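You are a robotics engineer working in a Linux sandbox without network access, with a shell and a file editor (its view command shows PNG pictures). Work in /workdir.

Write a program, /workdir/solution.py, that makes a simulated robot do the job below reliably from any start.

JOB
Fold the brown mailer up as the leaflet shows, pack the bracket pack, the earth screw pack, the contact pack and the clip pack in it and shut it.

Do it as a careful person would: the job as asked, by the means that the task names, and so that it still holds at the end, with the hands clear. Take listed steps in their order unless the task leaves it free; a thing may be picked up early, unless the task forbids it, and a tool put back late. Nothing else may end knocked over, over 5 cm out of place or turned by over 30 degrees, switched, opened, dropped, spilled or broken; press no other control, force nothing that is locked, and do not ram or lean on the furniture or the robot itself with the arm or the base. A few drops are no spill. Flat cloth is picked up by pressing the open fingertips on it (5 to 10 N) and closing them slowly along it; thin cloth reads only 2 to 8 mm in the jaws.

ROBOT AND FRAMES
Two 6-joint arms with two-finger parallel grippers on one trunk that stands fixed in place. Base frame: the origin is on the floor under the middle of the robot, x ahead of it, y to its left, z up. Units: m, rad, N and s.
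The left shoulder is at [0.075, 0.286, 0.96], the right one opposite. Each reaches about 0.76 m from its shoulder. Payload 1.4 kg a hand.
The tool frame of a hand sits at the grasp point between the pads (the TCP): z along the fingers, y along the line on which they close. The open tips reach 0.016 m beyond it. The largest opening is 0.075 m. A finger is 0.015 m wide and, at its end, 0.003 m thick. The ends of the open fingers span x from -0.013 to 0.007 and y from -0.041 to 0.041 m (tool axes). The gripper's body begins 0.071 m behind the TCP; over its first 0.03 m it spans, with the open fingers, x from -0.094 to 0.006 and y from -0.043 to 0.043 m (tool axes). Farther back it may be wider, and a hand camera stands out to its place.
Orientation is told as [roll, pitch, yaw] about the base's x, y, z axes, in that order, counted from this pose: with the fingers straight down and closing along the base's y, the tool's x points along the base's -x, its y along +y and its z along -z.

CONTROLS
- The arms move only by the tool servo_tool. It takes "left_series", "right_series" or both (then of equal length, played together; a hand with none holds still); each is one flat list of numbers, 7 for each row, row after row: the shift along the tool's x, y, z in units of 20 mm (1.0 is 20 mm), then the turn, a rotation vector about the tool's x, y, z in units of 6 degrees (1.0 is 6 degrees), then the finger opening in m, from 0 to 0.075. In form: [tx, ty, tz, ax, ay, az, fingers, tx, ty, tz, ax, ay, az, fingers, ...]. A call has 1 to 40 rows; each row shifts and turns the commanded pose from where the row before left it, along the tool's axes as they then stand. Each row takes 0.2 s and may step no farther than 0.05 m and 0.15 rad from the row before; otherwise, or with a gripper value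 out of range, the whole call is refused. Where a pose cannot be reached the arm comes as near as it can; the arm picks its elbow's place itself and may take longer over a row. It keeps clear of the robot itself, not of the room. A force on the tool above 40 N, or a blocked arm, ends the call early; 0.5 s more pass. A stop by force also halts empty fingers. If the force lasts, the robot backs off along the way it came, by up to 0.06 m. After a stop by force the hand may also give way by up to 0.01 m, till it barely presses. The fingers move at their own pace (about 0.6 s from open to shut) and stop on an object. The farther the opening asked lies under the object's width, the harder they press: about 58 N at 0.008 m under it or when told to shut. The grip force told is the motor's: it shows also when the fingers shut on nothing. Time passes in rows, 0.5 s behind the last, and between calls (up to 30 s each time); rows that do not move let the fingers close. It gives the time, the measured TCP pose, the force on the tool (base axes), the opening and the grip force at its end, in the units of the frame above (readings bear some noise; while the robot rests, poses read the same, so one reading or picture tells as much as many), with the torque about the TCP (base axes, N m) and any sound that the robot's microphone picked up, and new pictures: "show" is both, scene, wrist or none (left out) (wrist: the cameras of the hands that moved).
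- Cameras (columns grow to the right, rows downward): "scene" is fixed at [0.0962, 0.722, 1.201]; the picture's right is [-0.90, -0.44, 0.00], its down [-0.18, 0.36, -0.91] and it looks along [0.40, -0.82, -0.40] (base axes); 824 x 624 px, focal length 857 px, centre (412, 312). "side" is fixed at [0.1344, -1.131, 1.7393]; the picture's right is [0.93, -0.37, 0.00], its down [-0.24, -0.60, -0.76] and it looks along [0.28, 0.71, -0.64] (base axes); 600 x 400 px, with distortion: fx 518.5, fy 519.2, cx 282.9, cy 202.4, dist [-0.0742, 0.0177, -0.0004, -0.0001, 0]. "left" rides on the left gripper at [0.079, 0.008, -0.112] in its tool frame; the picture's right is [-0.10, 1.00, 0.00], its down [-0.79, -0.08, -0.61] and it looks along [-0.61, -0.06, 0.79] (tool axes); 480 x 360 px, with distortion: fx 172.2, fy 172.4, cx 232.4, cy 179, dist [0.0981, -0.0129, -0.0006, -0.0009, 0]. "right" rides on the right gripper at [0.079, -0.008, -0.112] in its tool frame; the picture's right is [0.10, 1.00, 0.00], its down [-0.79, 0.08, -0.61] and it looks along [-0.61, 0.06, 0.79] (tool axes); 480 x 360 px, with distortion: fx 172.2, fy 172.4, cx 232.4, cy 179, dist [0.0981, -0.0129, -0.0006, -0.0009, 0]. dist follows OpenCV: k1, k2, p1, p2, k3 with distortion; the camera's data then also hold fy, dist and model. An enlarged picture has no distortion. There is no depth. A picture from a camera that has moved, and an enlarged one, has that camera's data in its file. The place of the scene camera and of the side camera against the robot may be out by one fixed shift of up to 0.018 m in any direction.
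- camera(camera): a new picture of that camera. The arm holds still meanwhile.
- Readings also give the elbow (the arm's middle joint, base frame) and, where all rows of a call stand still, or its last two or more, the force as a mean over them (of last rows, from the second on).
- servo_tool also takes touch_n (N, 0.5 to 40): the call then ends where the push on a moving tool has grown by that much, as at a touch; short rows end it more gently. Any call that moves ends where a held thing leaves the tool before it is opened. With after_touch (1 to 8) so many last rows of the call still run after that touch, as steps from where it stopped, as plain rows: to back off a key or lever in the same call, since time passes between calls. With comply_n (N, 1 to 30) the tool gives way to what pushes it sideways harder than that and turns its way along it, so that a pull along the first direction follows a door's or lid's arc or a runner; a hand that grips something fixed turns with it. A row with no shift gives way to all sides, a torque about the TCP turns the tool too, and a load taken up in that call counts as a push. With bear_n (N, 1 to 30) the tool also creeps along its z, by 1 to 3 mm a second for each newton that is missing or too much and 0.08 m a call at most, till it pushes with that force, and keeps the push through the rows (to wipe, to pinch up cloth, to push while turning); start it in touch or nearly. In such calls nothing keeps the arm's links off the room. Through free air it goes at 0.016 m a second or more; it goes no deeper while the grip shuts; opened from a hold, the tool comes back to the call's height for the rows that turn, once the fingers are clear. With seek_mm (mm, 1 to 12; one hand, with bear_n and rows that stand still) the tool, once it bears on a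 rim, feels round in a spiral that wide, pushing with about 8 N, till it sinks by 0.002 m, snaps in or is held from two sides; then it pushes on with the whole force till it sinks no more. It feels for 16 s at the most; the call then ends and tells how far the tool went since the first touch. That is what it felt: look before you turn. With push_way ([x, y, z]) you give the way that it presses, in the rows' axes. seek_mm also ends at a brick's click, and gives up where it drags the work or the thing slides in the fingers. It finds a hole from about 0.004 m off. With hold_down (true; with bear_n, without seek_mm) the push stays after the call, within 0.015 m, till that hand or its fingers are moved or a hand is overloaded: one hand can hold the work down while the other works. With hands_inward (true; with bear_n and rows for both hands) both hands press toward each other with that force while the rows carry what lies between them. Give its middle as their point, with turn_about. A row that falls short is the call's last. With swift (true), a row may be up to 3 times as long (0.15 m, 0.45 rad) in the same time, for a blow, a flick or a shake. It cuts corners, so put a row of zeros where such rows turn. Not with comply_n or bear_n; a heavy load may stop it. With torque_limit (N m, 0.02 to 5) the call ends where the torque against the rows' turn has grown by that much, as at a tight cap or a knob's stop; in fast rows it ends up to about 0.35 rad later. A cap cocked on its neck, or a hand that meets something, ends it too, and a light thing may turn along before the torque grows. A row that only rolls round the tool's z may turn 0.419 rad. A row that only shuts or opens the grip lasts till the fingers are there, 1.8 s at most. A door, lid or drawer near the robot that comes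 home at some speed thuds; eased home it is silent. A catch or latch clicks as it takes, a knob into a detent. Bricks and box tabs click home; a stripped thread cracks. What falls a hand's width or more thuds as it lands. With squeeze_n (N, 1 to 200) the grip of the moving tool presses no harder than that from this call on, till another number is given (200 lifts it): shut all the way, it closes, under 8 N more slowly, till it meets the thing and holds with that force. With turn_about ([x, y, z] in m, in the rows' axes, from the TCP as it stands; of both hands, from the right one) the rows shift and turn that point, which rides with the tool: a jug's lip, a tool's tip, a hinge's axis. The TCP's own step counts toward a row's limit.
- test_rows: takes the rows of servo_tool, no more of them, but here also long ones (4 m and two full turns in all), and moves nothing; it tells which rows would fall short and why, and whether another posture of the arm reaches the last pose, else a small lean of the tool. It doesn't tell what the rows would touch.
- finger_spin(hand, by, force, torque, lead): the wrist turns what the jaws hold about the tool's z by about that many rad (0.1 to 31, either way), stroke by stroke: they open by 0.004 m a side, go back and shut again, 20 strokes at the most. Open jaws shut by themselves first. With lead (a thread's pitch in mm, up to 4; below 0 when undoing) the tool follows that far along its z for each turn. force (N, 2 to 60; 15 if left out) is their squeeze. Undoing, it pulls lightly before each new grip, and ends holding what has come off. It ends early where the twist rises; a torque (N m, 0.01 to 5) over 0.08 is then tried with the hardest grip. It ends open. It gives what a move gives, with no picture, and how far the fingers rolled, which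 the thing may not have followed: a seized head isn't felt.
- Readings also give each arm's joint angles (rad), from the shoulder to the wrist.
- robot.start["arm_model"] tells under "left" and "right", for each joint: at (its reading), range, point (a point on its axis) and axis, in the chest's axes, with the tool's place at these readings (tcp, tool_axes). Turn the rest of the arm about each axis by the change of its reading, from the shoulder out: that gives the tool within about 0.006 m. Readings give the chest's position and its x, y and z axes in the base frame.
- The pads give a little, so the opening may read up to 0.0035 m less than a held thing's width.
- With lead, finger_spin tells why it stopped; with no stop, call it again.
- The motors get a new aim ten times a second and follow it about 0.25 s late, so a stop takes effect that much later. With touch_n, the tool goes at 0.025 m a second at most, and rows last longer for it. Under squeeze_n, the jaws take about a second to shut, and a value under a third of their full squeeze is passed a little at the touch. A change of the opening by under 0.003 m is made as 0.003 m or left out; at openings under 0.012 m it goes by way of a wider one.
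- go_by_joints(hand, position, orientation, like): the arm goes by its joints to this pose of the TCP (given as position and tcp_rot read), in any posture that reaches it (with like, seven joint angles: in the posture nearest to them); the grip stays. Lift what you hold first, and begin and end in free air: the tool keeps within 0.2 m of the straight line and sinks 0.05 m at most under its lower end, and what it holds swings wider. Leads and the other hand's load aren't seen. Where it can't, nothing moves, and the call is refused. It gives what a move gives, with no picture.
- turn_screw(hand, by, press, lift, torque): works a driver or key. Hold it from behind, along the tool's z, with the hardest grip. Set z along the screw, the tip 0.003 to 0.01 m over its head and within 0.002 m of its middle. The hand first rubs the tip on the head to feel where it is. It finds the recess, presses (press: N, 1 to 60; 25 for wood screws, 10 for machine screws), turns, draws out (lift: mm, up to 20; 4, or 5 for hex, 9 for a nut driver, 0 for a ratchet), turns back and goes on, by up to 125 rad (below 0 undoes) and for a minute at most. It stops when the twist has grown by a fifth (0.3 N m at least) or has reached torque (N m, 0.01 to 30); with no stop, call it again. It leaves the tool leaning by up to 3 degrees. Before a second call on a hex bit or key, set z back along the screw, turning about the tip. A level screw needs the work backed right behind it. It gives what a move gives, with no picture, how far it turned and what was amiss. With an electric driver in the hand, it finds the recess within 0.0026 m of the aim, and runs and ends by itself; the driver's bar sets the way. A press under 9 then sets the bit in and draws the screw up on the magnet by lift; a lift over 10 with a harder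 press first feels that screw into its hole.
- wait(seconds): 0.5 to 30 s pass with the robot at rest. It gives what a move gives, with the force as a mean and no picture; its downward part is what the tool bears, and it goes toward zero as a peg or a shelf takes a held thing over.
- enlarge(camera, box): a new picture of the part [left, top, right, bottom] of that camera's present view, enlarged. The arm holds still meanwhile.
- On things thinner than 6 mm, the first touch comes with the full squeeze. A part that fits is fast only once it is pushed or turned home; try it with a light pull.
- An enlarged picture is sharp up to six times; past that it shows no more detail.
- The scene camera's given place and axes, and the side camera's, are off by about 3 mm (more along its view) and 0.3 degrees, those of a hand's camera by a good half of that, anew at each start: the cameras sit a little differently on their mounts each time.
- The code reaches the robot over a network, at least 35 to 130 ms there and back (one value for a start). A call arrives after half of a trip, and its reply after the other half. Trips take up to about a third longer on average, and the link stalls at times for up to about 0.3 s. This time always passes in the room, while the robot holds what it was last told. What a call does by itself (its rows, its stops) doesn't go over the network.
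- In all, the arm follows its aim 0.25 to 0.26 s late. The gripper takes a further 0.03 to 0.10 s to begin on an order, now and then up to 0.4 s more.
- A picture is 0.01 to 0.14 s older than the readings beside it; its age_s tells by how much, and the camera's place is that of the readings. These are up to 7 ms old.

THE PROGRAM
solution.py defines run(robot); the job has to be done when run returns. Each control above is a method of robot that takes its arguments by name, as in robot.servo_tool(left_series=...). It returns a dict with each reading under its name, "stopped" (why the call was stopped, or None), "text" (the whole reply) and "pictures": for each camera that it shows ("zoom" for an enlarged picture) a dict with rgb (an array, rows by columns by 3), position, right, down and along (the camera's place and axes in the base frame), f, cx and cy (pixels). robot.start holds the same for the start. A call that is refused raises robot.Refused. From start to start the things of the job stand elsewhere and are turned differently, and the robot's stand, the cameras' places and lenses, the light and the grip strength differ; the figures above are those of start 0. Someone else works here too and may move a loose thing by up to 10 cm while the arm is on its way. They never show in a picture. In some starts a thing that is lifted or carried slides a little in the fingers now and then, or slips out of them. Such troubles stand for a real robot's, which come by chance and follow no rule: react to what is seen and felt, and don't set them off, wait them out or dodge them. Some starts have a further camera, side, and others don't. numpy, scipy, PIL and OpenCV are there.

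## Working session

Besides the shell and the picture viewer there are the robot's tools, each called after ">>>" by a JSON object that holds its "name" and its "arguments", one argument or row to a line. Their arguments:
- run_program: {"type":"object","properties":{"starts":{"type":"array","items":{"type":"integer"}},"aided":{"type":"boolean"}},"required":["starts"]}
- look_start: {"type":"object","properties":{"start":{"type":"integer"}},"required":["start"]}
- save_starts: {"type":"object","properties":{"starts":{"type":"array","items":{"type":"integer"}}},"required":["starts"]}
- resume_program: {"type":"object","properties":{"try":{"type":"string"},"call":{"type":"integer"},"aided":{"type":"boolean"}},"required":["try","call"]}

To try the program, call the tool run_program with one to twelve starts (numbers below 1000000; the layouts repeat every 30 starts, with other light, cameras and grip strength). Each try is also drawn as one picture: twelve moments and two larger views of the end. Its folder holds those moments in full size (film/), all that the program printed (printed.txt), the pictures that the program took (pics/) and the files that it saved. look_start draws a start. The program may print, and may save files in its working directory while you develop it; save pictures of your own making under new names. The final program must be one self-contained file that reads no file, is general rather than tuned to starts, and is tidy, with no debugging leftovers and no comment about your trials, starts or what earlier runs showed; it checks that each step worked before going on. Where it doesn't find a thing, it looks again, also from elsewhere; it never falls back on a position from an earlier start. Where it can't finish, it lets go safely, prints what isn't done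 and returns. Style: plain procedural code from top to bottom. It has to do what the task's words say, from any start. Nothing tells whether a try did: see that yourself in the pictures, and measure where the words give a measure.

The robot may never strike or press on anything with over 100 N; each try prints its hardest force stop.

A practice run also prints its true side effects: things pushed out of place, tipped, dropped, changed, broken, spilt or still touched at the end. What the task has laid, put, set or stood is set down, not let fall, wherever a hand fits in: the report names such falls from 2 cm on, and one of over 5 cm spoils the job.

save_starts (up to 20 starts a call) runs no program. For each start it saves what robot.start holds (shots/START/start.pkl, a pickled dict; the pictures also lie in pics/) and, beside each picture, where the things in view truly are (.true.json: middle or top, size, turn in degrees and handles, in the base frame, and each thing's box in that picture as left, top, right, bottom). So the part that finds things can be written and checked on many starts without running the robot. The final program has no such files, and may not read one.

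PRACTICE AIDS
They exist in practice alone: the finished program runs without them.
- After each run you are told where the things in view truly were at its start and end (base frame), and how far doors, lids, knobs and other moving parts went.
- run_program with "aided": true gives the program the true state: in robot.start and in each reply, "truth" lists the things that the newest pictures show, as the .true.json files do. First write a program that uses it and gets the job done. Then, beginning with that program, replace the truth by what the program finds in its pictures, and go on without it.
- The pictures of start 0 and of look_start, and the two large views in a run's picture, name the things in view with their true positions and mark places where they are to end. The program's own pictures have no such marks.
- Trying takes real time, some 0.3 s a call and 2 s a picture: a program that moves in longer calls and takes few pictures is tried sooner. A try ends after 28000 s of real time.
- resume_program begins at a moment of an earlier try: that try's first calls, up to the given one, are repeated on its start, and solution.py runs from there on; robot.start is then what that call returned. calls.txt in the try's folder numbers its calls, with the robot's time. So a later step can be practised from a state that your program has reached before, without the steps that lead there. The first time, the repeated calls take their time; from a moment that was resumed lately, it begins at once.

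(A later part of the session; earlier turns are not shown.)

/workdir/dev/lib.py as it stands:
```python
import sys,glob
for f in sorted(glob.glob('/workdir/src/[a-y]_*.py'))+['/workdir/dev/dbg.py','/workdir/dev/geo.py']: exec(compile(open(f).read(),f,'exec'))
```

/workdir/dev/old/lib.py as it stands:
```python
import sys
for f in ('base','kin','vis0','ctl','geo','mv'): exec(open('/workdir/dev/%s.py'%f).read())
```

```bash
cd /workdir && cat src/e_fold.py
```

```text
# ---------------------------------------------------------------- folding

# Places of the mailer (x, y, yaw). For work behind its right side it is turned away from the leaflet.
SQUARE, TURNED_LEFT, TURNED_RIGHT = (0.415, 0.0, 0), (0.418, 0.0, 5), (0.4, 0.02, -16)
BESIDE = (-70, 190, 170), (-20, -30, -20)


def flat_place():
    """Where the flat blank lies wholly on the table, with its lid turned away from the leaflet."""
    return np.clip(G['front'] + 0.2, 0.36, 0.40), -0.02, 22


def drag_stroke(h, contact, goal, z, force=0):
    """Waypoints that keep the shut fingertips on one spot of the blank while it goes to the goal."""
    start, places = X[BOX], []
    for share in np.linspace(0, 1, 5):
        X[BOX] = start + share * (goal - start)
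        places.append(to_world((*contact, z)))
    X[BOX] = start
    R, ways = fixed(h, (0, 0, 0), (-6, 0, -15))[1], np.gradient(places, axis=0)
    return [(p - R @ tip(h, 0, 0), R, 0.0, force * np.r_[0.4 * way[:2] / (np.linalg.norm(way) + 0.001), -1, 0]) for p, way in zip(places, ways)]


def drag_contacts(goal):
    """Two spots of the blank, far apart, that the two hands can follow to the goal; None if there are none."""
    spots = [(x, g * y) for x, y in ((-95, 20), (-95, 80), (-30, 140), (30, 140), (0, 200), (95, 80), (150, 60), (210, 60), (270, 50)) for g in (1, -1)]
    points, options = obstacles(mailer=False), {h: [] for h in HANDS}
    for h in HANDS:
        for contact in spots:
            stroke = drag_stroke(h, contact, goal, 3)[::2]
            path = np.array([waypoint[0] for waypoint in stroke])
            if path[:, 0].min() > G['front'] + 0.03:
                options[h].append((ease(h, stroke, points), contact, path[:, 1]))
    pairs = [(min(a[0], b[0], 0.6) + np.linalg.norm(np.subtract(a[1], b[1])) / 1000, a[1], b[1]) for a in options['left'] for b in options['right']
             if min(a[0], b[0]) > 0 and (a[2] - b[2]).min() > 0.17 and np.linalg.norm(np.subtract(a[1], b[1])) > 240]
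    return dict(zip(HANDS, max(pairs)[1:])) if pairs else None


def overlook():
    disturb(15, 8)
    for h in HANDS:
        park(OTHER[h])
        reach(h, *swing(h, fixed(h, (0.3, 0.1, 0.97))))
        if look(h, spread=0.15, turn=72):
            return
    raise Stuck('the blank is not seen')


def drag_blank(x, y, yaw):
    """Slides the flat blank to this place, stroke by stroke, with both hands' fingertips pressed on it."""
    for attempt in range(10):
        overlook()
        turn = wrapped(yaw - np.degrees(X[2]))
        if np.hypot(x - X[0], 0.6 * (y - X[1])) < 0.012 + 0.002 * attempt and abs(turn) < 6:
            return
        # A blank that has far to turn is turned about its middle, well clear of the wall and the leaflet.
        middle = to_world((70, 0, 0))[:2]
        if abs(turn) < 70:
            target = (x, y) + rz(yaw)[:2, 0] * 0.07
            target += np.clip(0.3 * (target - middle), -0.008, 0.008)
            turn += np.clip(0.25 * turn, -3, 3)
        else:
            target = np.array([min(x + 0.05, G['front'] + 0.2), 0.06])
            turn = np.clip(turn, -65, 65) * (np.linalg.norm(target - middle) < 0.07)
        for share in (1, 0.7, 0.45, 0.25):
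            yaw_next = np.degrees(X[2]) + share * turn
            goal = np.r_[middle + share * (target - middle) - rz(yaw_next)[:2, 0] * 0.07, np.radians(yaw_next)]
            contacts = drag_contacts(goal)
            if contacts:
                break
        else:
            break
        print(share, contacts)  # dev
        for h in HANDS:
            reach(h, *swing(h, drag_stroke(h, contacts[h], goal, 120)[0]))
        was = X[BOX]
        disturb(3, 1)
        if not look('left') or np.linalg.norm(X[:2] - was[:2]) > 0.02:
            continue
        for z, step in ((12, 0.03), (1, 0.004)):
            go_both({h: drag_stroke(h, contacts[h], goal, z)[:1] for h in HANDS}, step=step)
        strokes = {h: drag_stroke(h, contacts[h], goal, 3, 8) for h in HANDS}
        go_both({h: [(*stroke[0][:3], np.array([0, 0, -8, 0]))] + stroke for h, stroke in strokes.items()}, step=0.012)
        note('dragged', 'left'); note('dragged', 'right')
        X[BOX] = was + 0.9 * (goal - was)
        for h in HANDS:
            ARM[h]['q'] = motor(h)
        go_both({h: [(aim(h)[0] + (0, 0, z), aim(h)[1], 0.0, NO_PUSH) for z in (0, 0.02, 0.14)] for h in HANDS})
    raise Stuck('the blank could not be slid into place')


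def pinch_fold(h, start, crease, outward, turn, outer, most, goal, length=63.0):
    """One fingertip holds the card down inside a crease while the other finger, beyond the flap's edge, folds it over.

    The flap stands at start degrees; crease is a point on its crease and outward the way it pointed when flat. The hand
    rolls by most degrees and closes until the flap sticks or gets to goal degrees. Gives the angle that it got to."""
    gap = min(45, 70 - length * cos(start) - 1.5 * sin(start))
    first = np.interp(start, (0, 10, 40), (-3, -1, 3))
    axis = np.cross(box_axes() @ (outward[0], SIDE[h] * outward[1], 0), (0, 0, 1))

    def rolled(deg, z, w, force=0, asked=None):
        anchor = np.subtract(crease, np.multiply(outward, gap + 1.5))
        p, R, _, push = spot(h, (*anchor, z), expr(axis * np.radians(deg)) @ lean(h, *turn), w, -outer, (0, 0, -force))
        return p, R, w if asked is None else asked, push * (1, 1, 1, 0.7 if deg < -2 else 1)

    def width(fold, deg):
        radius = length if fold - deg < 90 else gap * sin(deg) / sin(fold - deg)
        return (gap * cos(deg) + radius * cos(fold - deg) + 1.5 - 0.1 * gap) / 1000

    height = length * sin(start)
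    reach(h, rolled(first, height + 60, OPEN), rolled(first, height + 22, OPEN))
    look(h)
    reach(h, rolled(first, height + 11, OPEN), step=0.01, tolerance=0.002)
    note('above', h, -outer)
    go(h, rolled(first, 3, OPEN), step=0.008 if height > 10 else 0.003)
    flat = start < 8
    if not (go(h, rolled(first, 3, OPEN, 16))
            and go(h, rolled(first, 3, 0.072, 20, 0.045 if flat else 0.06), still=5, squeeze_n=16 if flat else 11)):
        note('refused', h, -outer)
        go(h, (*aim(h), OPEN, NO_PUSH), still=3, squeeze_n=200)
        reach(h, rolled(first, 90, OPEN))
        return None
    note('squeeze', h, -outer)
    deg, least = first, max(0.006, width(goal, most))
    for _ in range(14):
        w, was = opening(h), deg
        if w < least + 0.002 or (start < 15 and w < 0.05):
            break
        deg = min(most, deg + 9)
        ran = go(h, rolled(deg, 3, w - 0.002, 22, max(least, w - 0.008)), turn=0.05, step=0.006)
        note('%.0f' % deg, h, -outer)
        if not ran or (was == most and opening(h) > w - 0.0025):
            break
    w = opening(h)
    call('wait', seconds=3)
    folds = np.arange(deg, 175)
    got = folds[np.argmin([abs(width(fold, deg) - w) for fold in folds])] if w < 0.05 else deg + 10
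    if start < 15 and w < 0.05:
        got = 25
    go(h, rolled(deg, 3, w, 12), *[rolled(deg, 3, v, 10) for v in np.arange(w + 0.005, OPEN, 0.005)], rolled(deg, 3, OPEN, 10),
       squeeze_n=200)
    note('open', h, -outer)
    go(h, rolled(6, 3, OPEN, 10), rolled(6, 3, OPEN), rolled(6, 30, OPEN))
    reach(h, rolled(6, 90, OPEN))
    note('done', h, -outer)
    return got


def fold_front_wall(h='left'):
    # Near the robot the pinch is made farther to the right, which keeps the wrist off the robot's body.
    goal, y, roll = 143, *(np.interp(X[0], (0.38, 0.42), ends) for ends in ((0, 65), (-17, -22)))
    for _ in range(12):
        start = angle('front wall')
        if start > 77:
            return
        got = pinch_fold(h, start, (-61.5, y), (-1, 0), (roll, 0, -90), -1, 40 if start > 40 else 44, goal)
        if got is None:
            got, y = 0, max(-50, y - 25)
        goal += 4 * (start > 60)
        expect('front wall', max(start, 0.57 * (got - 9)), 12)
        for name in ('left front ear', 'right front ear'):
            expect(name, 0, 1 + 2 * (got > 125))
        peek(h, (-50, 110, 130), (-10, 0, -80))
        mark('front')
    raise Stuck('the front wall does not stay up')


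def arc(hinge, sign, deg, radius, out):
    """The x and z of a point out mm behind a flap that stands at deg on a crease across x."""
    return hinge + sign * (radius * cos(deg) + out * sin(deg)), 1.5 + radius * sin(deg) - out * cos(deg)


def on_front_wall(h, z=18, w=0.0, down=0, deg=None, y=45, roll=-25):
    """The waypoint that has the standing front wall between the fingers."""
    deg = deg or angle('front wall')
    x, z = arc(-61.5, -1, deg, z, 0)
    return spot(h, (x, y, z), pitched(h, deg - 90, roll, -90), w, 0, (0, 0, -down))


def on_wall_middle(h, z=18, w=0.0):
    return on_front_wall(h, z, w, y=0, roll=-5)


def on_side_wall(h, z=18, w=0.0, down=0):
    return spot(h, (-20, 100.2, z + 14), pitched(h, -33, 0, 0), w, 0, (0, 0, -down))


def take_wall(h, on_wall):
    """Takes a standing wall between the fingers, after a look from above it."""
    for _ in range(5):
        reach(h, *swing(h, on_wall(h, 140, 0.04)), on_wall(h, 115, 0.04))
        was = X[:2].copy()
        disturb(3, 1)
        if not look(h):
            peek(h)
        elif np.linalg.norm(X[:2] - was) < 0.02:
            reach(h, on_wall(h, 72, 0.04))
            reach(h, on_wall(h, 18, 0.04), step=0.015, tolerance=0.002)
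            go(h, on_wall(h), still=5, squeeze_n=50 if on_wall is on_side_wall else 35)
            note('grip', h)
            if 0.0005 < opening(h) < 0.014:
                return
            leave_wall(h, on_wall)
    raise Stuck('the mailer could not be taken by its wall')


def leave_wall(h, on_wall):
    go(h, on_wall(h))
    go(h, on_wall(h, 18, 0.03), still=2, squeeze_n=200)
    go(h, on_wall(h, 110, 0.03))


def raised(waypoint, mm=2):
    return waypoint[0] + (0, 0, mm / 1000), *waypoint[1:]


def carry(h, on_wall, x, y, yaw):
    """Slides the mailer, held by a wall, to this place."""
    start, goal = X[BOX], np.array([x, y, np.radians(yaw)])
    if np.linalg.norm((goal - start) / (0.008, 0.015, 0.05)) > 1:
        path = []
        for share in np.linspace(0, 1, 7):
            X[BOX] = start + share * (goal - start)
            path.append(raised(on_wall(h)))
        go(h, *path, on_wall(h), step=0.015)


def tipped(waypoint, deg):
    """The waypoint carried along when the blank is tipped up on the ends of its right flaps."""
    p, R, w, push = waypoint
    foot, Q = to_world((56, -233, 0)), expr(box_axes() @ (0.883, 0.469, 0) * np.radians(deg))
    return foot + Q @ (p - foot), Q @ R, w, push


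def fork_back_wall(h, tilt=32, gap=0.024):
    """The other hand tips the blank up, this one gets the tuck flap's edge between its fingers and swings the lid over."""
    o = OTHER[h]

    def fork(deg, y=62, w=gap):
        roll = np.interp(deg, (5, 25, 60, 90), (-90, -80, -80, -90))
        x, z = arc(61.5, 1, deg, 195, 0)
        psi = np.interp(deg, (30, 60, 90, 120, 145), (3, -12, -38, -50, -52))
        R = box_axes() @ ry(-np.interp(deg, (0, 100, 154), (0, 100, 126))) @ rz(SIDE[h] * psi) @ rx(SIDE[h] * roll) @ DOWN
        return spot(h, (x, y, z), R, w)

    held = raised(on_wall_middle(o))
    go(o, *[tipped(held, tilt * i / 4) for i in range(1, 5)], step=0.02)
    note('tilt', o)
    reach(h, spot(h, (230, 230, 260), (-45, -20, 0), OPEN), tipped(fork(0, 170, OPEN), tilt), tipped(fork(0, 120, OPEN), tilt))
    note('beside', h)
    go(h, tipped(fork(0, 62, OPEN), tilt), step=0.015)
    note('in', h)
    go(h, tipped(fork(1), tilt), still=2)
    note('fork', h)
    shares = np.linspace(0.1, 1, 10)
    go_both({o: [tipped(held, tilt * (1 - s)) for s in shares], h: [tipped(fork(1 + 27 * s), tilt * (1 - s)) for s in shares]})
    note('level', h)
    leave_wall(o, on_wall_middle)
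    note('free', h)
    turn = (-25, -20, -90)
    go(o, spot(o, (-12, -25, 100), turn), spot(o, (8, -25, 40), turn))
    go(o, spot(o, (8, -25, 14), turn), step=0.008)
    press(o, (8, -25), turn, force=16, above=14)
    note('hold', o)
    for degs in ((40, 55), (70, 82, 92)):
        go(h, *[fork(deg) for deg in degs], step=0.025)
        note(degs[-1], h)
    go(h, *[fork(deg) for deg in (80, 65, 50)], step=0.025)
    let_go(o, 0.1)
    press_strip(o)
    for degs in ((70, 90), (105, 120), (132, 142)):
        go(h, *[fork(deg) for deg in degs], step=0.025)
        note(degs[-1], h)
    go(h, *[fork(deg) for deg in range(130, 75, -12)], fork(75, 62, OPEN), step=0.025)
    note('back', h)
    let_go(h, 0.1)
    go(h, spot(h, (40, 230, 220), (-50, -10, -10), OPEN))


def press_strip(h):
    go(h, spot(h, (-30, 203, 130), (0, -15, 0), 0.048))
    press(h, (-30, 203), (0, -15, 0), 0.048, above=100)
    note('hold', h)


def flatten_back_wall(h, goal=157):
    """The shut fingers reach behind the back wall and press it far past upright, so that it springs back to upright."""
    start = angle('back wall')

    def at(deg, out=5.0, y=65.0, force=0.0):
        x, z = arc(61.5, 1, deg, np.interp(deg, (70, 130), (78, 58)), out)
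        turn = [np.interp(deg, (75, 130), ends) for ends in ((30, 22), (-42, -18), (-25, 5))]
        return spot(h, (x, y, z), pitched(h, *turn), 0.0, 0, force * np.array([-sin(deg), 0, cos(deg)]))

    reach(h, spot(h, (110, 210, 170), (-42, 15, -25)), at(start, 35, 150), at(start, 25))
    note('behind', h)
    go(h, *[at(deg, force=np.interp(deg, (80, 130), (1, 3.5))) for deg in np.arange(start, goal - 15, 10)], step=0.012)
    note('push', h)
    follow(h, [at(goal - 8, force=4), at(goal, force=5), at(goal, force=5)], limit=5)
    call('wait', seconds=5)
    go(h, *[at(deg, 8) for deg in np.arange(goal - 8, 86, -10)], at(85, 25), at(85, 35, 150), step=0.015, unload=True)
    go(h, spot(h, (110, 210, 170), (-42, 15, -25)))
    note('done', h)


def fold_back_wall(h='left'):
    o, goal = OTHER[h], 160
    for _ in range(2):
        park(h)
        take_wall(o, on_wall_middle)
        carry(o, on_wall_middle, *flat_place())
        peek(h, (60, 170, 150), (-15, -10, -40))
        fork_back_wall(h)
        expect('back wall', 73, 8)
        expect('lid', 6, 4)
        peek(h, *BESIDE)
        if angle('back wall') > 45:
            break
        let_go(o, 0.1)
    mark('forked')
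    for _ in range(3):
        if not 45 < angle('back wall') < 85:
            break
        flatten_back_wall(h, goal)
        expect('back wall', 88, 5)
        expect('lid', 5, 4)
        for side in HANDS:
            expect(side + ' back ear', -18, 3)
            expect(side + ' front ear', -4, 2)
        peek(h, *BESIDE)
        goal += 3
    let_go(o, 0.1)
    if angle('back wall') < 78:
        raise Stuck('the back wall does not stay up')


def raise_back_wall(h, goal=94):
    """The shut fingers reach behind the lid's wing and push the back wall upright."""
    start, lid = angle('back wall'), angle('lid')

    def at(deg, out, y=122.0):
        x, z = arc(61.5, 1, deg + 0.55 * lid, 138, out)
        return spot(h, (x, y, z), box_axes() @ rz(20 * SIDE[h]) @ rx(-58 * SIDE[h]) @ DOWN)

    reach(h, spot(h, (60, 230, 170), (-40, -10, 0)), at(start, 45, 190))
    go(h, at(start, 45), *[at(deg, 14) for deg in np.linspace(start, goal, 5)], step=0.02)
    note('push', h)
    go(h, at(78, 14), at(78, 35), at(78, 35, 190), spot(h, (60, 230, 170), (-40, -10, 0)), step=0.02)
    note('done', h)


def sweep_ear(h, end, goal):
    """The shut fingers push an ear round its crease to goal degrees, while the other hand holds the mailer."""
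    s = 1 if end == 'back' else -1
    wall, start = angle(end + ' wall'), angle(f'{h} {end} ear')

    def at(deg, out=6.0, up=0.0, force=0.0):
        fold = wall - (np.interp(deg, (0, 60, 150), (0, 0, 10)) if s > 0 else 0) * force / 0.8
        inward, side = np.array([-s * sin(fold), 0, cos(fold)]), np.array([0, 1.0, 0])
        x, z = arc(61.5 * s, s, fold, 24 if s > 0 else 32, 0)
        normal = sin(deg) * side - cos(deg) * inward
        point = (x, 100, z + up) + 40 * (cos(deg) * side + sin(deg) * inward) + out * normal
        if s > 0:
            R = pitched(h, np.interp(deg, (0, 50, 100, 150), (-12, -28, -40, -45)), np.interp(deg, (90, 150), (-48, -26)),
                        np.interp(deg, (20, 80, 150), (35, 50, 40)))
        else:
            R = pitched(h, np.interp(deg, (60, 150), (-20, -8)), -15, 0)
        return spot(h, point, R, 0.0, 0, -force * normal)

    def behind(*shift):
        p, *rest = at(start, 24, 6)
        return p + box_axes() @ shift * 0.001, *rest

    x, y, z = (24, 45 * SIDE[h], 14) if s > 0 and start < 45 else (0, 0, 70)
    reach(h, behind(x, y, z + 80), behind(x, y, z), tolerance=0.004)
    look(h, spread=0)
    reach(h, behind(0, 0, 0), step=0.012)
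    note('behind', h)
    degs = np.r_[np.arange(start, goal - 25, 12), goal - 20]
    for part in np.array_split(degs, 3):
        go(h, *[at(deg, force=0.8) for deg in part], step=0.012)
        note('%.0f' % part[-1], h)
    follow(h, [at(goal - 8, force=0.8), at(goal, force=0.8), at(goal, force=0.8)], limit=2)
    call('wait', seconds=3)
    go(h, *[at(deg, 10) for deg in np.arange(goal - 15, 70, -15)], at(75, 25), at(75, 25, 40), step=0.015, unload=True)
    note('done', h)
    let_go(h, 0.03, 0.03)


def fold_ear(h, end):
    name = f'{h} {end} ear'
    for more in (0, 6, 12):
        sweep_ear(h, end, (155 if end == 'back' else 135) + more)
        expect(name, 82, 10)
        expect('back wall', min(angle('back wall'), 75 if end == 'back' else 90), 5)
        peek(h)
        if angle(name) > 68:
            return
    raise Stuck(f'the {name} does not stay in')


def set_back_wall_upright(h):
    for goal in (94, 98, 103):
        if angle('back wall') < 85:
            raise_back_wall(h, goal)
            expect('back wall', 88, 4)
            peek(h)


def rolled_about(h, waypoint, y, deg):
    """The waypoint carried along when hand h's side of the mailer is raised by deg about the line at y."""
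    p, R, w, push = waypoint
    foot, Q = to_world((0, SIDE[h] * y, 0)), expr(box_axes()[:, 0] * np.radians(SIDE[h] * deg))
    return foot + Q @ (p - foot), Q @ R, w, push


def roll_side(h, first, x=-12):
    o = OTHER[h]

    def finger(y, z, roll, w=0.0, push=(0, 0, 0)):
        return spot(h, (x, y, z), pitched(h, np.interp(roll, (-50, -20), (-18, -30)), roll, 0), w, -1, push)

    def outer(deg):
        force = 1.2 * np.array([0, -sin(deg), cos(deg)])
        off = np.interp(deg, (20, 45), (12, 4))
        radius = np.interp(deg, (45, 80), (108, 100))
        return finger(103.2 + radius * cos(deg) + off * sin(deg), 1.5 + radius * sin(deg) - off * cos(deg), -50, np.interp(deg, (60, 90), (0, 0.06)), force)

    def inner(deg):
        radius = np.interp(deg, (90, 130, 180, 181, 225, 260), (34, 35, 42, 35.5, 41, 46))
        y, z = (103.2 if deg <= 180 else 96.5) + radius * cos(deg) + 3 * sin(deg), 64.6 + radius * sin(deg) - 3 * cos(deg)
        low = np.interp(deg, (90, 135, 180, 225, 260), (55, 50, 42, 24, 16))
        wide = np.interp(deg, (90, 135, 225, 260), (142, 116, 116, 112)) - y
        force = np.interp(deg, (90, 110, 240), (1.2, 3.2, 2.5)) * np.array([0, -sin(deg), cos(deg)])
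        drag = np.interp(deg, (120, 150, 220, 250), (0, 1, 1, 0)) * 1.5 * np.array([0, cos(deg), sin(deg)])
        return finger(y, z, -np.degrees(np.arctan2(z - low, wide)), min(OPEN, np.hypot(z - low, wide) / 1000 - 0.003), force + drag)

    held = on_front_wall(o)
    pivot, tilt = (-236, 8) if first else (-105, 12)
    go(o, rolled_about(h, raised(held), pivot, tilt), step=0.015)
    note('tilt', o)
    reach(h, finger(290, 120, -50), finger(275, 25, -50))
    go(h, finger(208, 18, -50), step=0.015)
    note('under', h)
    go_both({h: [outer(20), outer(28)], o: [held, on_front_wall(o, down=12)]}, step=0.012)
    note('level', h)
    for degs in ((40, 52, 64), (76, 88)):
        go(h, *[outer(deg) for deg in degs], step=0.015)
        note(degs[-1], h, -1)
        if degs[0] == 40:
            go(o, on_front_wall(o, down=12, deg=87))
    for degs in ((100, 112, 124), (136, 148, 160), (170, 180), (192, 204, 215), (226, 237), (248,)):
        go(h, *[inner(deg) for deg in degs], step=0.008, squeeze_n=20)
        note(degs[-1], h, -1)


def latch_side(h, x=-12):
    """Pinches the rolled wall upright and strokes it down until its two tabs click into the base."""
    def astride(y, z, roll, w, down=0):
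        return spot(h, (x, y, z), pitched(h, -30, roll, 0), w, 0, (0, 0, -down))

    G['clicks'] = 0
    go(h, astride(93, 16, 0, 0.028), astride(95, 22, 5, 0.024), step=0.006)
    for _ in range(3):
        go(h, astride(96, 24, 5, 0.018), squeeze_n=60)
        go(h, astride(99.8, 24, 0, 0), still=3)
        note('pinch', h)
        go(h, astride(99.8, 24, 0, 0), still=3, squeeze_n=7)
        go(h, astride(99.8, 20, 0, 0, 8), astride(99.8, 15, 0, 0, 12), step=0.002)
        note('stroke', h)
        go(h, astride(99.8, 14, 0, 0.013, 4), astride(99.8, 11, 0, 0.013, 2), step=0.002, squeeze_n=60)
        note('ease', h)
        if G['clicks'] >= 2:
            break
        go(h, astride(96, 14, 0, 0.02))
    go(h, astride(99.8, 18, 0, 0.03), still=2, squeeze_n=200)
    go(h, astride(99.8, 90, 0, 0.03))
    note('open', h)
    return G['clicks'] >= 2


def fold_side(h, first):
    roll_side(h, first)
    latched = latch_side(h)
    go(OTHER[h], on_front_wall(OTHER[h]))
    if not latched:
        raise Stuck(f'the {h} side wall did not click home')
    for name, deg in (('outer wall', 90), ('wall top', 80), ('inner wall', 100), ('front ear', 90), ('back ear', 90)):
        expect(f'{h} {name}', deg, 1)
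    expect('back wall', 89, 2)
    expect('front wall', 88, 2)
    peek(h)


def hold_for(h, on_wall, place):
    """The other hand brings the mailer to this place and holds it there, and this one looks at it."""
    park(h)
    take_wall(OTHER[h], on_wall)
    carry(OTHER[h], on_wall, *place)
    peek(h, *(BESIDE if on_wall is on_side_wall else ()))


def fold_right_ears():
    hold_for('right', on_front_wall, TURNED_RIGHT)
    fold_ear('right', 'back')
    carry('left', on_front_wall, *TURNED_LEFT)
    peek('right')
    fold_ear('right', 'front')
    leave_wall('left', on_front_wall)


def fold_left_ears():
    hold_for('left', on_front_wall, (0.41, 0.0, -7))
    set_back_wall_upright('left')
    fold_ear('left', 'back')
    fold_ear('left', 'front')
    set_back_wall_upright('left')


def fold_left_side():
    carry('right', on_front_wall, *SQUARE)
    peek('left')
    fold_side('left', first=True)
    leave_wall('right', on_front_wall)


def fold_right_side():
    hold_for('right', on_front_wall, SQUARE)
    fold_side('right', first=False)
    leave_wall('left', on_front_wall)
```

```bash
cd /workdir && cat src/f_lid.py src/g_run.py; cat dev/mk.py; cat dev/dbg.py
```

```text
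# ---------------------------------------------------------------- the lid

AT_LID = (-70, 120, 200), (-10, -42, -10)


def on_panel(h, name, point, folds):
    """A point of the flat blank (z up from the card's middle) in the box frame, mirrored for the right hand."""
    x, mirror = X.copy(), np.array([1, SIDE[h], 1])
    for crease, deg in folds.items():
        x[CREASE[crease]] = np.radians(deg)
    R, t = frames(x)[name]
    return mirror * to_box(R @ (mirror * point) / 1000 + t)


def crease_tuck(h):
    """Takes the tuck flap by its side edge and twists it forward."""
    start = angle('lid')

    def at(lid, deg, w, y=62.0):
        R = box_axes() @ ry(-angle('back wall') - lid - deg) @ rz(-18 * SIDE[h]) @ rx(-90 * SIDE[h]) @ DOWN
        return spot(h, on_panel(h, 'tuck flap', (276, y, 0), {'lid': lid, 'tuck flap': deg}), R, w)

    reach(h, spot(h, (0, 220, 230), (-50, -10, 0), 0.05), at(start, 0, 0.05, 150), at(start, 0, 0.05, 120))
    go(h, at(start, 0, 0.05), step=0.015)
    go(h, at(start, 0, 0), still=4, squeeze_n=25)
    note('pinch', h)
    held = opening(h) > 0.0005
    for lid, deg in ((-10, 25), (-24, 55), (-36, 85), (-44, 112)):
        go(h, at(lid, deg, 0), step=0.015, turn=0.1)
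        note(deg, h)
    go(h, at(-28, 85, 0), at(-15, 60, 0), step=0.015, turn=0.1)
    go(h, at(-15, 58, 0.035), still=2, squeeze_n=200)
    go(h, at(-15, 58, 0.035, 150), at(-5, 15, 0.035, 190), spot(h, (40, 220, 220), (-50, -10, -20), 0.035))
    note('done', h)
    return held


def fold_tuck(h='left'):
    hold_for(h, on_side_wall, TURNED_LEFT)
    go(OTHER[h], on_side_wall(OTHER[h], down=12))
    for _ in range(3):
        crease_tuck(h)
        expect('lid', -10, 6)
        expect('tuck flap', 50, 12)
        peek(h, *AT_LID)
        if angle('tuck flap') > 30:
            leave_wall(OTHER[h], on_side_wall)
            park(OTHER[h])
            return
    raise Stuck('the tuck flap does not stay bent')


def fold_wing(h, goal=166):
    """The front finger swings a wing round its crease, while the jaws close and pinch it towards the lid."""
    name = h + ' lid wing'
    start = angle(name)

    def at(deg, gap=0.0, force=0.0):
        folds = {name: deg, 'lid': angle('lid') + 2.5 * force * cos(deg)}
        point, below = (on_panel(h, name, (193, 133, z), folds) for z in (-1.5, -2.5))
        normal = below - point
        R = rz(SIDE[h] * np.interp(deg, (0, 130), (16, 4))) @ pitched(h, -angle('lid'), -75, -90)
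        w = np.interp(deg, (85, 140, 180), (OPEN, 0.034, 0.002))
        return spot(h, point + (gap - 1.2 * force + np.interp(deg, (20, 70), (4, 1.5))) * normal, R, w, -1, -force * normal)

    side = box_axes()[:, 1] * SIDE[h]
    first = at(start, 12)
    reach(h, spot(h, (40, 230, 180), (-45, -10, -60), OPEN), (first[0] + 0.03 * side, *first[1:]), first)
    note('behind', h, -1)
    for part in np.array_split(np.arange(start, goal, 6), 4):
        go(h, *[at(deg, 0, np.interp(deg, (135, 150), (2.2, 0))) for deg in part], step=0.012, squeeze_n=15)
        note('%.0f' % part[-1], h, -1)
    go(h, at(goal), still=12)
    note('pinch', h, -1)
    go(h, *[at(deg, 2) for deg in np.arange(goal - 5, 125, -5)])
    note('open', h, -1)
    go(h, *[at(deg, 2) for deg in np.arange(125, 86, -5)])
    note('open', h, -1)
    go(h, (aim(h)[0] + 0.06 * side, first[1], OPEN, NO_PUSH))
    note('done', h, -1)
    go(h, spot(h, (40, 230, 180), (-45, -10, -60), OPEN))


def fold_wings():
    for h, place in (('right', TURNED_RIGHT), ('left', (0.425, -0.03, 2))):
        name = h + ' lid wing'
        hold_for(h, on_side_wall, place)
        go(OTHER[h], on_side_wall(OTHER[h], down=12))
        for goal in (166, 170, 173, 175):
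            fold_wing(h, goal)
            expect(name, 94, 8)
            expect('lid', angle('lid'), 4)
            peek(h, *AT_LID)
            if angle(name) > 86:
                break
        leave_wall(OTHER[h], on_side_wall)
        if angle(name) < 80:
            raise Stuck(f'the {name} does not stay in')


def press_side_wall(h, force=18):
    """Holds the mailer down by the top of a side wall, leaning away from the lid's path."""
    def at(z, down=0):
        return spot(h, (-5, 103, z), pitched(h, -18, -42, 0), 0.009, 0, (0, 0, -down))

    reach(h, at(130), at(78), tolerance=0.002)
    go(h, at(63), step=0.004)
    go(h, at(63, force))
    note('pressed', h)


def shut_lid(h):
    """One finger brings the lid down while the other bends the tuck flap in behind the front wall."""
    def on_lid(lid, theta, w, push=(0, 0, 0), gap=0.0, y=55.0, radius=79):
        slant = np.interp(theta, (15, 50, 85), (-5, 8, 32))
        R = box_axes() @ rx(SIDE[h] * np.interp(theta, (15, 85), (14, 0))) @ ry(-theta) @ rz(-SIDE[h] * slant) @ rx(-90 * SIDE[h]) @ DOWN
        point = to_world(on_panel(h, 'lid', (124.6 + radius, y, -1.5 - gap), {'lid': lid}) * (1, SIDE[h], 1))
        return point - R @ (0.004, SIDE[h] * w / 2, 0.014), R, w, np.r_[box_axes() @ push, 0]

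    def astride(lid, tuck, force=2.3, **more):
        bend = 2.5 * np.clip((tuck - start) / 50, 0, 1)
        push = -force * np.array([cos(lid), 0, sin(lid)]) - bend * np.array([cos(lid + tuck), 0, sin(lid + tuck)])
        return on_lid(lid, lid + tuck / 2, min(OPEN, 0.082 * cos(tuck / 2) + 0.003 * sin(tuck / 2)), push, **more)

    lid, start = angle('lid'), angle('tuck flap')
    reach(h, spot(h, (40, 230, 200), (-50, -10, 0), OPEN), astride(lid, start, 0, gap=18, y=130))
    go(h, astride(lid, start, 0, gap=18), step=0.015)
    go(h, *[astride(deg, start) for deg in np.linspace(lid, 38, 6)], step=0.012)
    note('lowered', h)
    steps = (39, 70), (40, 88), (42, 104), (45, 115), (52, 115), (58, 115), (63, 114), (68, 113)
    follow(h, [astride(*step) for step in steps], limit=10, step=0.008, tries=3)
    note('in', h)
    go(h, on_lid(70, 112, 0.056, (-1, 0, -4)), on_lid(72, 98, 0.068, (-1, 0, -5)), still=1, step=0.008, unload=True)
    note('open', h)
    go(h, on_lid(80, 85, 0.068, (-1, 0, -6)), on_lid(90, 80, 0.068, (0, 0, -6)), step=0.008)
    note('down', h)
    go(h, on_lid(90, 80, 0.068, (0, 0, -13)), still=3)
    note('press', h)
    go(h, on_lid(90, 80, 0.068, gap=10), on_lid(90, 80, 0.068, gap=70, y=130))
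    note('free', h)


def shut_mailer(h='left'):
    o = OTHER[h]
    for _ in range(4):
        park(h)
        peek(o, *BESIDE)
        press_side_wall(o)
        peek(h, *BESIDE)
        shut_lid(h)
        let_go(o, 0.08)
        park(o)
        expect('lid', 88, 25)
        expect('tuck flap', 88, 15)
        peek(h, *BESIDE)
        if angle('lid') > 84:
            park(h)
            return
    raise Stuck('the lid does not stay shut')


# ---------------------------------------------------------------- the job

def prepare():
    clear_work_area()
    x = max(0.372, G['front'] + 0.16)
    drag_blank(x, np.interp(x, (0.38, 0.41), (0, 0.02)), np.interp(x, (0.41, 0.47), (14, 22)))
    clear_work_area()


def give_up():
    """Opens the hands where they are and lifts them clear."""
    for h in HANDS:
        ARM[h].update(q=motor(h), load=np.zeros(6))
        go(h, (*aim(h), min(OPEN, opening(h) + 0.02), NO_PUSH), still=3)
        let_go(h, 0.08, 0.04)
        park(h)


STEPS = [('finding the mailer and the packs', survey), ('making room', prepare), ('folding the front wall', fold_front_wall),
         ('folding the back wall', fold_back_wall), ('folding the right ears', fold_right_ears),
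         ('folding the left ears', fold_left_ears), ('folding the left side', fold_left_side), ('folding the right side', fold_right_side),
         ('creasing the tuck flap', fold_tuck), ('packing', pack_all), ('folding the wings', fold_wings), ('shutting the lid', shut_mailer)]


def run(robot):
    begin(robot)
    for i, (_, step) in enumerate(STEPS):
        try:
            step()
            mark(step.__name__)
        except (Stuck, robot.Refused) as trouble:
            give_up()
            print(f'Stopped: {trouble}. Not done:', ', '.join(what for what, _ in STEPS[i:]))
            return
    print('The mailer is folded, packed and shut.')
# mk.py FIRST:LAST [run mark]   or   mk.py EXP [run mark]
import sys,pickle,base64,glob
s=''.join(open(f).read() for f in sorted(glob.glob('/workdir/src/[a-y]_*.py'))+['/workdir/dev/dbg.py'])
if ':' in sys.argv[1]: s+='\ndef run(robot): run_steps(robot,%r,%r)\n'%tuple(sys.argv[1].split(':'))
else: s+=open('/workdir/dev/'+sys.argv[1]+'.py').read()
if len(sys.argv)>2:
    d=(glob.glob('/workdir/runs/%03d_*'%int(sys.argv[2])) if sys.argv[2].isdigit() else glob.glob('/workdir/runs/'+sys.argv[2]))[0]
    m=pickle.load(open(d+'/marks.pkl','rb'))[sys.argv[3]]
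    s+='\nSTATE=%r\n'%base64.b64encode(pickle.dumps(m)); print(d,m[0])
open('/workdir/solution.py','w').write(s)
# dev helpers (not in the final program)
import pickle, os, copy
np.set_printoptions(precision=4, suppress=True, linewidth=170)
def overlay(view, x=None, scale=2):
    x = X if x is None else x
    im = np.clip(view['rgb'][..., ::-1] * 200, 0, 255).astype(np.uint8); im[view['hidden'], 0] = 160
    im = cv2.resize(im, None, fx=scale, fy=scale, interpolation=cv2.INTER_CUBIC)
    uv, d = edge_pixels(view, x, EDGE_PANEL, EDGE_POINT)
    for u in uv[d > .03]: cv2.circle(im, tuple(int(v) for v in np.clip((u + .5) * scale, -99, 9999)), 1, (0, 0, 255), -1)
    for u in find_edges(view, x, 3)[3]: cv2.circle(im, tuple(int(v) for v in (u + .5) * scale), 1, (0, 255, 0), -1)
    return im
def sheet(ims, cols, path='/tmp/l.png', width=None):
    ims = list(ims); ims += [ims[0] * 0] * (-len(ims) % cols)
    im = np.vstack([np.hstack(ims[i:i + cols]) for i in range(0, len(ims), cols)])
    if width: im = cv2.resize(im, None, fx=width / im.shape[1], fy=width / im.shape[1], interpolation=cv2.INTER_AREA)
    cv2.imwrite(path, im)
def truth(r=None):
    return {t['name'].replace('brown mailer ', ''): t for t in (r or G['last']).get('truth', [])}
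def true_box(r=None):
    m = truth(r)['brown mailer']
    return np.array([*m['centre'][:2], np.radians((m['yaw'] + 270) % 360 - 180)])
def short_name(n):
    return ''.join(w[:1] if i < len(n.split()) - 1 else w[:2] for i, w in enumerate(n.split()))
def ang(r=None):
    T = {n: t for n, t in truth(r).items() if not G.get('hide') or not any(k in n for k in G['hide'])}; m = T.get('brown mailer', {})
    return ' '.join(short_name(n) + '=%.0f' % t['now'] for n, t in sorted(T.items()) if 'now' in t and abs(t['now']) > G.get('min', 1.5)) + (' | %.0f %.0f %.0f a%.0f t%.0f' % (*(np.array(m['centre']) * 1000 - [0, 0, 741]), m['yaw'] + 90, m['tilt']) if m else '')
def note(tag, h=None, finger=0):
    if h is None: print(tag, ang()); return
    print(tag, h[0], tip_place(h, finger).round(1), 'e', ((where(h)[0] - aim(h)[0]) @ box_axes() * 1000).round().astype(int), 'w%.1f' % (1000 * G['last'][h + '_gripper_width']), ang(), extra())
    if 'sim' in G: G['sim'].snap(tag)
    elif G.get('film'): call('camera', camera=G['film'])
def extra():
    s = ''
    if G.get('short', 0) > 1e-3: s += ' SHORT %.0f' % (G['short'] * 1000)
    if G.get('stop'): s += ' STOP ' + ' '.join(l for l in G['stop'].split('\n') if not l.startswith(('left', 'right', 't:', 'chest', 'truth', 'stops so')))[:130]
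    if G.get('sound'): s += ' SOUND ' + G['sound']
    if G.get('tight'): s += ' TIGHT ' + ' '.join('%s%d:%.2f' % (*k, v) for k, v in sorted(G.pop('tight').items()))
    G['short'] = 0; G['stop'] = G['sound'] = None
    return s + (' :: ' + G['sim'].news() if 'sim' in G else '')
_call = call
def call(name, **k):
    r = _call(name, **k); G['n'] = G.get('n', 0) + 1
    for l in r['text'].split('\n'):
        if 'sound' in l.lower() or 'click' in l.lower() or 'thud' in l.lower(): G['sound'] = (G.get('sound') or '') + l[:120]
    for t in r.get('truth', []): G.setdefault('T', {})[t['name'].replace('brown mailer ', '')] = t
    return r
_command = command
def command(h):
    q = ARM[h]['q']; lo, hi = ARM[h]['range'].T
    for j, m in enumerate(np.minimum(q - lo, hi - q)):
        if m < (.6 if j == 2 else .16): G.setdefault('tight', {})[h[0], j + 1] = min(m, G.get('tight', {}).get((h[0], j + 1), 9))
    return _command(h)
_look = look
def look(h, *a, **k):
    if 'sim' in G:
        X[:3] = true_box(); G['view'] = None
        for n, t in truth().items():
            if n in CREASE: X[CREASE[n]] = np.radians(t['now'])
        return True
    p0 = to_box(where(h)[0]); before = copy.deepcopy((X, G['cov'], ARM)); sure = [n for n, i in CREASE.items() if G['cov'][i, i] < np.radians(3.5) ** 2]
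    ok = _look(h, *a, **k); T = truth()
    r = {k: v for k, v in G['last'].items() if k != 'arm_model'}; r['pictures'] = {h: dict(r['pictures'][h], rgb=cv2.imencode('.png', r['pictures'][h]['rgb'])[1])}
    G.setdefault('shots', []).append((h, before, r, G['n']))
    err = ((X[:3] - true_box()) * [1000, 1000, 57.3]).round() if 'brown mailer' in T else ''
    print(' look#%d' % (len(G['shots']) - 1), h[0], 'OK' if ok else 'FAILED', '%.2f %.0f' % (G['share'], G['surprise']), 'moved', (to_box(where(h)[0]) - p0).round(1), 'err', err,
          ' '.join('%s=%.0f/%s' % (short_name(n), angle(n), '%.0f' % T[n]['now'] if n in T else '?') for n in CREASE if n not in sure or abs(angle(n) - T.get(n, {}).get('now', angle(n))) > 3))
    return ok
_spot_pack, _is_packed, _table_front = spot_pack, is_packed, table_front
def spot_pack(name):
    t = truth().get(name)
    if 'sim' in G:
        yaw = PLACE.get(name, (0, 0, 0))[2]; PLACE[name] = np.array([*t['centre'][:2], yaw + wrapped(t['yaw'] - yaw, 180)]); return 1
    c = _spot_pack(name)
    if c and t and 'front' in G: print('  pack', name, '%.2f' % c, PLACE[name].round(3), 'err', ((PLACE[name][:2] - t['centre'][:2]) * 1000).round(), '%.0f' % wrapped(PLACE[name][2] - t['yaw'], 180))
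    return c
def is_packed(name):
    t = truth().get(name)
    if 'sim' in G: return (abs(to_box(np.array(t['centre']))[:2]) < (56, 94)).all()
    c = _is_packed(name); print('  packed', name, c, t and (to_box(np.array(t['centre'])).round(), 'yaw %.0f' % wrapped(t['yaw'] - np.degrees(X[2]), 180), t.get('tilt'))); return c
def table_front(view):
    f = G['FRONT'] if 'sim' in G else _table_front(view); print('  front %.3f' % f); return f
SKIP = ('robot', 'last', 'marks', 'sim', 'shots', 'view')
def mark(name):
    print('MARK', name, G.get('n'), 't=%.0f' % G['last']['t'], ang())
    if 'sim' in G: return
    G.setdefault('marks', {})[name] = copy.deepcopy((G['n'], X, ARM, PLACE, {k: v for k, v in G.items() if k not in SKIP}))
    pickle.dump(G['marks'], open('marks.pkl', 'wb'))
def restore(robot):
    import base64
    n, x, arm, place, g = pickle.loads(base64.b64decode(STATE))
    G.update(g, robot=robot, last=dict(robot.start)); ARM.update(arm); X[:] = x; PLACE.update(place)
def dump():
    if 'sim' not in G: pickle.dump(G.get('shots', []), open('shots.pkl', 'wb'))
def now(name): return G['T'][name]['now']
_settle = settle_command
def settle_command(h):
    if 'sim' in G: ARM[h]['sure'] = True; return
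    p = where(h)[0]; _settle(h); print(' resync', h[0], ARM[h]['sure'], ((where(h)[0] - p) * 1000).round())


_run, _begin = run, begin
def run_steps(robot, first=None, last=None):
    global begin
    names = [f.__name__ for _, f in STEPS]
    STEPS[:] = STEPS[names.index(first) if first else 0:names.index(last) + 1 if last else None]
    if 'STATE' in globals(): begin = restore
    elif 'sim' in G: begin = lambda r: None
    try: _run(robot)
    finally: dump()
import builtins
def print(*a, **k):
    if 'sim' in G or 'robot' not in G or not hasattr(G['robot'], 'servo_tool') or str(a[0] if a else '').startswith(('Stopped', 'The mailer')): builtins.print(*a, **k)
    if 'sim' not in G and hasattr(G.get('robot'), 'servo_tool'):
        with open('log.txt', 'a') as f: builtins.print(*a, **k, file=f)
```

```bash
cd /workdir && ls /tmp/*.py && cat /tmp/mock.py && cat /tmp/m12.py && cat /tmp/clr.py && cat /tmp/sh.py
```

```text
/tmp/a.py
/tmp/b.py
/tmp/c.py
/tmp/c1.py
/tmp/c2.py
/tmp/c3.py
/tmp/c4.py
/tmp/clr.py
/tmp/col.py
/tmp/d.py
/tmp/e.py
/tmp/f.py
/tmp/g.py
/tmp/g1.py
/tmp/g2.py
/tmp/geo.py
/tmp/h.py
/tmp/hs.py
/tmp/i.py
/tmp/lay.py
/tmp/lf.py
/tmp/m1.py
/tmp/m10.py
/tmp/m11.py
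/tmp/m12.py
/tmp/m2.py
/tmp/m3.py
/tmp/m4.py
/tmp/m5.py
/tmp/m6.py
/tmp/m7.py
/tmp/m8.py
/tmp/m9.py
/tmp/mock.py
/tmp/mont.py
/tmp/o.py
/tmp/o1.py
/tmp/q.py
/tmp/r.py
/tmp/r1.py
/tmp/sh.py
/tmp/shots.py
/tmp/t.py
/tmp/t0.py
/tmp/t1.py
/tmp/t2.py
/tmp/t3.py
/tmp/t4.py
/tmp/t5.py
/tmp/top.py
# kinematic mock: checks joint margins / reach / room along the planned waypoints
exec(open('/workdir/dev/lib.py').read())
class Rb: Refused=KeyError
rb=Rb(); rb.start=pickle.load(open('/workdir/shots/20/start.pkl','rb'))
ST={}; TAG=['']
def mock_send(commands,**k):
    for h in commands:
        a=ARM[h]; a['cmd']=commands[h][-1][:2]; p,R=fk(h,a['q'])
        G['last'].update({h+'_position':list(p),h+'_tcp_rot':list(Rotation.from_matrix(R@DOWN).as_euler('xyz')),h+'_joint angles':list(np.insert(a['q'],2,0)),h+'_gripper_width':max(a['w'],G.get('minw',.003))})
    G['rows']=G.get('rows',0)+max(map(len,commands.values()))+3
    return True
send=mock_send
def command(h):
    a=ARM[h]; q=a['q']; lo,hi=a['range'].T; m=np.minimum(q-lo,hi-q)-(0,0,.3,0,0,0); s=ST.setdefault((TAG[0],h[0]),{})
    P=np.vstack([p for k,p in pieces(h,q,a['w']) if k>1]); P=np.vstack([P]+[(p[:len(p)//2]+p[len(p)//2:])/2 for k,p in pieces(h,q,a['w']) if k in(2,3)]); x,y,z=P.T; wall=G['front']+.55
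    def low(k,v,e=''):
        if v<s.get(k,(9,))[0]: s[k]=(v,e)
    low('J',m.min(),m.argmin()+1); low('short',-G.get('short',0)); G['short']=0
    low('slab',np.hypot(np.maximum(x-.16,0),np.maximum(abs(z-.85)-.03,0)).min()); low('wall',(wall-x).min())
    low('leaf',np.max([wall-.18+.25*(z-TABLE)-x,y+.12,z-1.03],0).min()); o=abs(y)>.3
    if o.any(): low('side',z[o].min()-TABLE-.024)
    return (*fk(h,q),a['w'])
def call(n,**k): return G['last']
def note(*a): pass
def mark(*a): pass
def look(h,**k): return True
def settle_command(h): ARM[h]['sure']=True
def learn(h): pass
def reset(front,box,folds={}):
    G.clear(); ST.clear(); begin(rb); PLAY[:]=0; G['front']=front; X[:3]=box[0],box[1],np.radians(box[2]); TAG[0]='-'
    for n,a in folds.items(): X[CREASE[n]]=np.radians(a)
    go_both({h:[parked(h)] for h in HANDS}); ST.clear()
def report(pre=''):
    for (t,h),s in ST.items():
        bad=[('J%d %.2f'%(s['J'][1],s['J'][0]),s['J'][0]<.2),('short %.0f'%(-1e3*s['short'][0]),s['short'][0]<-.001)]+[('%s %.0f'%(k,1e3*s[k][0]),s[k][0]<.03) for k in ('slab','wall','leaf','side') if k in s]
        if any(b for _,b in bad): print(pre,t,h,', '.join(w for w,b in bad if b))
    ST.clear()
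def do(tag,f,*a,**k): TAG[0]=tag; return f(*a,**k)
exec(open('/tmp/mock.py').read())
sh=pickle.load(open('/workdir/runs/054_start22/shots.pkl','rb'))
h,(x,cov,arm),r,n=sh[38]
reset(.31,(.41,0,0)); X[:]=x; ARM.update(copy.deepcopy(arm)); G['last'].update(r)
print(X[:3],X[FIRST['left']:][:9], ARM['left']['q'], ARM['left']['bias'], ARM['left']['lag'], ARM['left']['load'])
_c=command
def command(h):
    print(TAG[0],ARM[h]['q'].round(2),'%.0f'%(1e3*G.get('short',0)),to_box(aim(h)[0]).round()); return _c(h)
def go(*a,**k): raise Stuck
try: sweep_ear('left','back',155)
except Stuck: pass
print([ (s[2]['left_joint angles']) for s in sh[38:42]])
exec(open('/tmp/mock.py').read())
from scipy.spatial import ConvexHull
def cloud(names):
    F=frames(X); out={}
    for n in names:
        k=list(PANELS).index(n); R,t=F[n]
        g=np.array([(x,y,0) for x in np.arange(-124,305,3.) for y in np.arange(-236,237,3.)])/1000
        N,o=BOUNDS[k]; g=np.vstack([g[(g@N.T<o).all(1)],EDGE_POINT[EDGE_PANEL==k]]); out[n]=g@R.T+t
    return out
def hand_eqs(h,w):
    parts=hand_parts(SIDE[h])+[cyl((-44,0,-137),(-44,0,-198),30)]+[p*[1,s,1]+[0,s*w*500,0] for p in GFINGER[1:] for s in (1,-1)]
    return parts,[ConvexHull(p).equations for p in parts]
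_E={}
def clear(h,wp,C):
    p,R,w,_=wp
    if (h,round(w,3)) not in _E: _E[h,round(w,3)]=hand_eqs(h,w)
    parts,E=_E[h,round(w,3)]; out={}
    for n,P in C.items():
        L=(P-p)@R*1000; d=[(L@e[:,:3].T+e[:,3]).max(1).min()-1.5 for e in E]; out[n]=(min(d),int(np.argmin(d)))
    out['table']=(min(((q/1000@R.T+p)[:,2].min()-TABLE)*1000 for q in parts),0)
    return out
# sh.py RUN_START i j k ... : overlay of stored looks
exec(open('/workdir/dev/lib.py').read())
class Rb: pass
def load_shot(S,i):
    h,before,r,n=S[i]; r=dict(r); r['pictures']={h:dict(r['pictures'][h],rgb=cv2.imdecode(r['pictures'][h]['rgb'],1))}
    X[:]=before[0]; G['cov']=before[1].copy(); ARM.update(copy.deepcopy(before[2])); G['last']=r
    G['view']=make_view(r['pictures'][h],h); return h,G['view']
def shots(tag): return pickle.load(open(glob.glob('/workdir/runs/%s/shots.pkl'%tag.replace('_','_start'))[0],'rb'))
if __name__=='__main__' and len(sys.argv)>2:
    ims=[]; S=None
    for a in sys.argv[1:]:
        if '_' in a: S=shots(a); continue
        h,v=load_shot(S,int(a)); ok=study(v); print(a,h,ok,G['share'],G['surprise'],ang())
        im=overlay(v,scale=2 if len(sys.argv)<5 else 1.5); cv2.putText(im,a,(5,20),0,.7,(0,255,255),2); ims.append(im)
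    sheet(ims,2)
```

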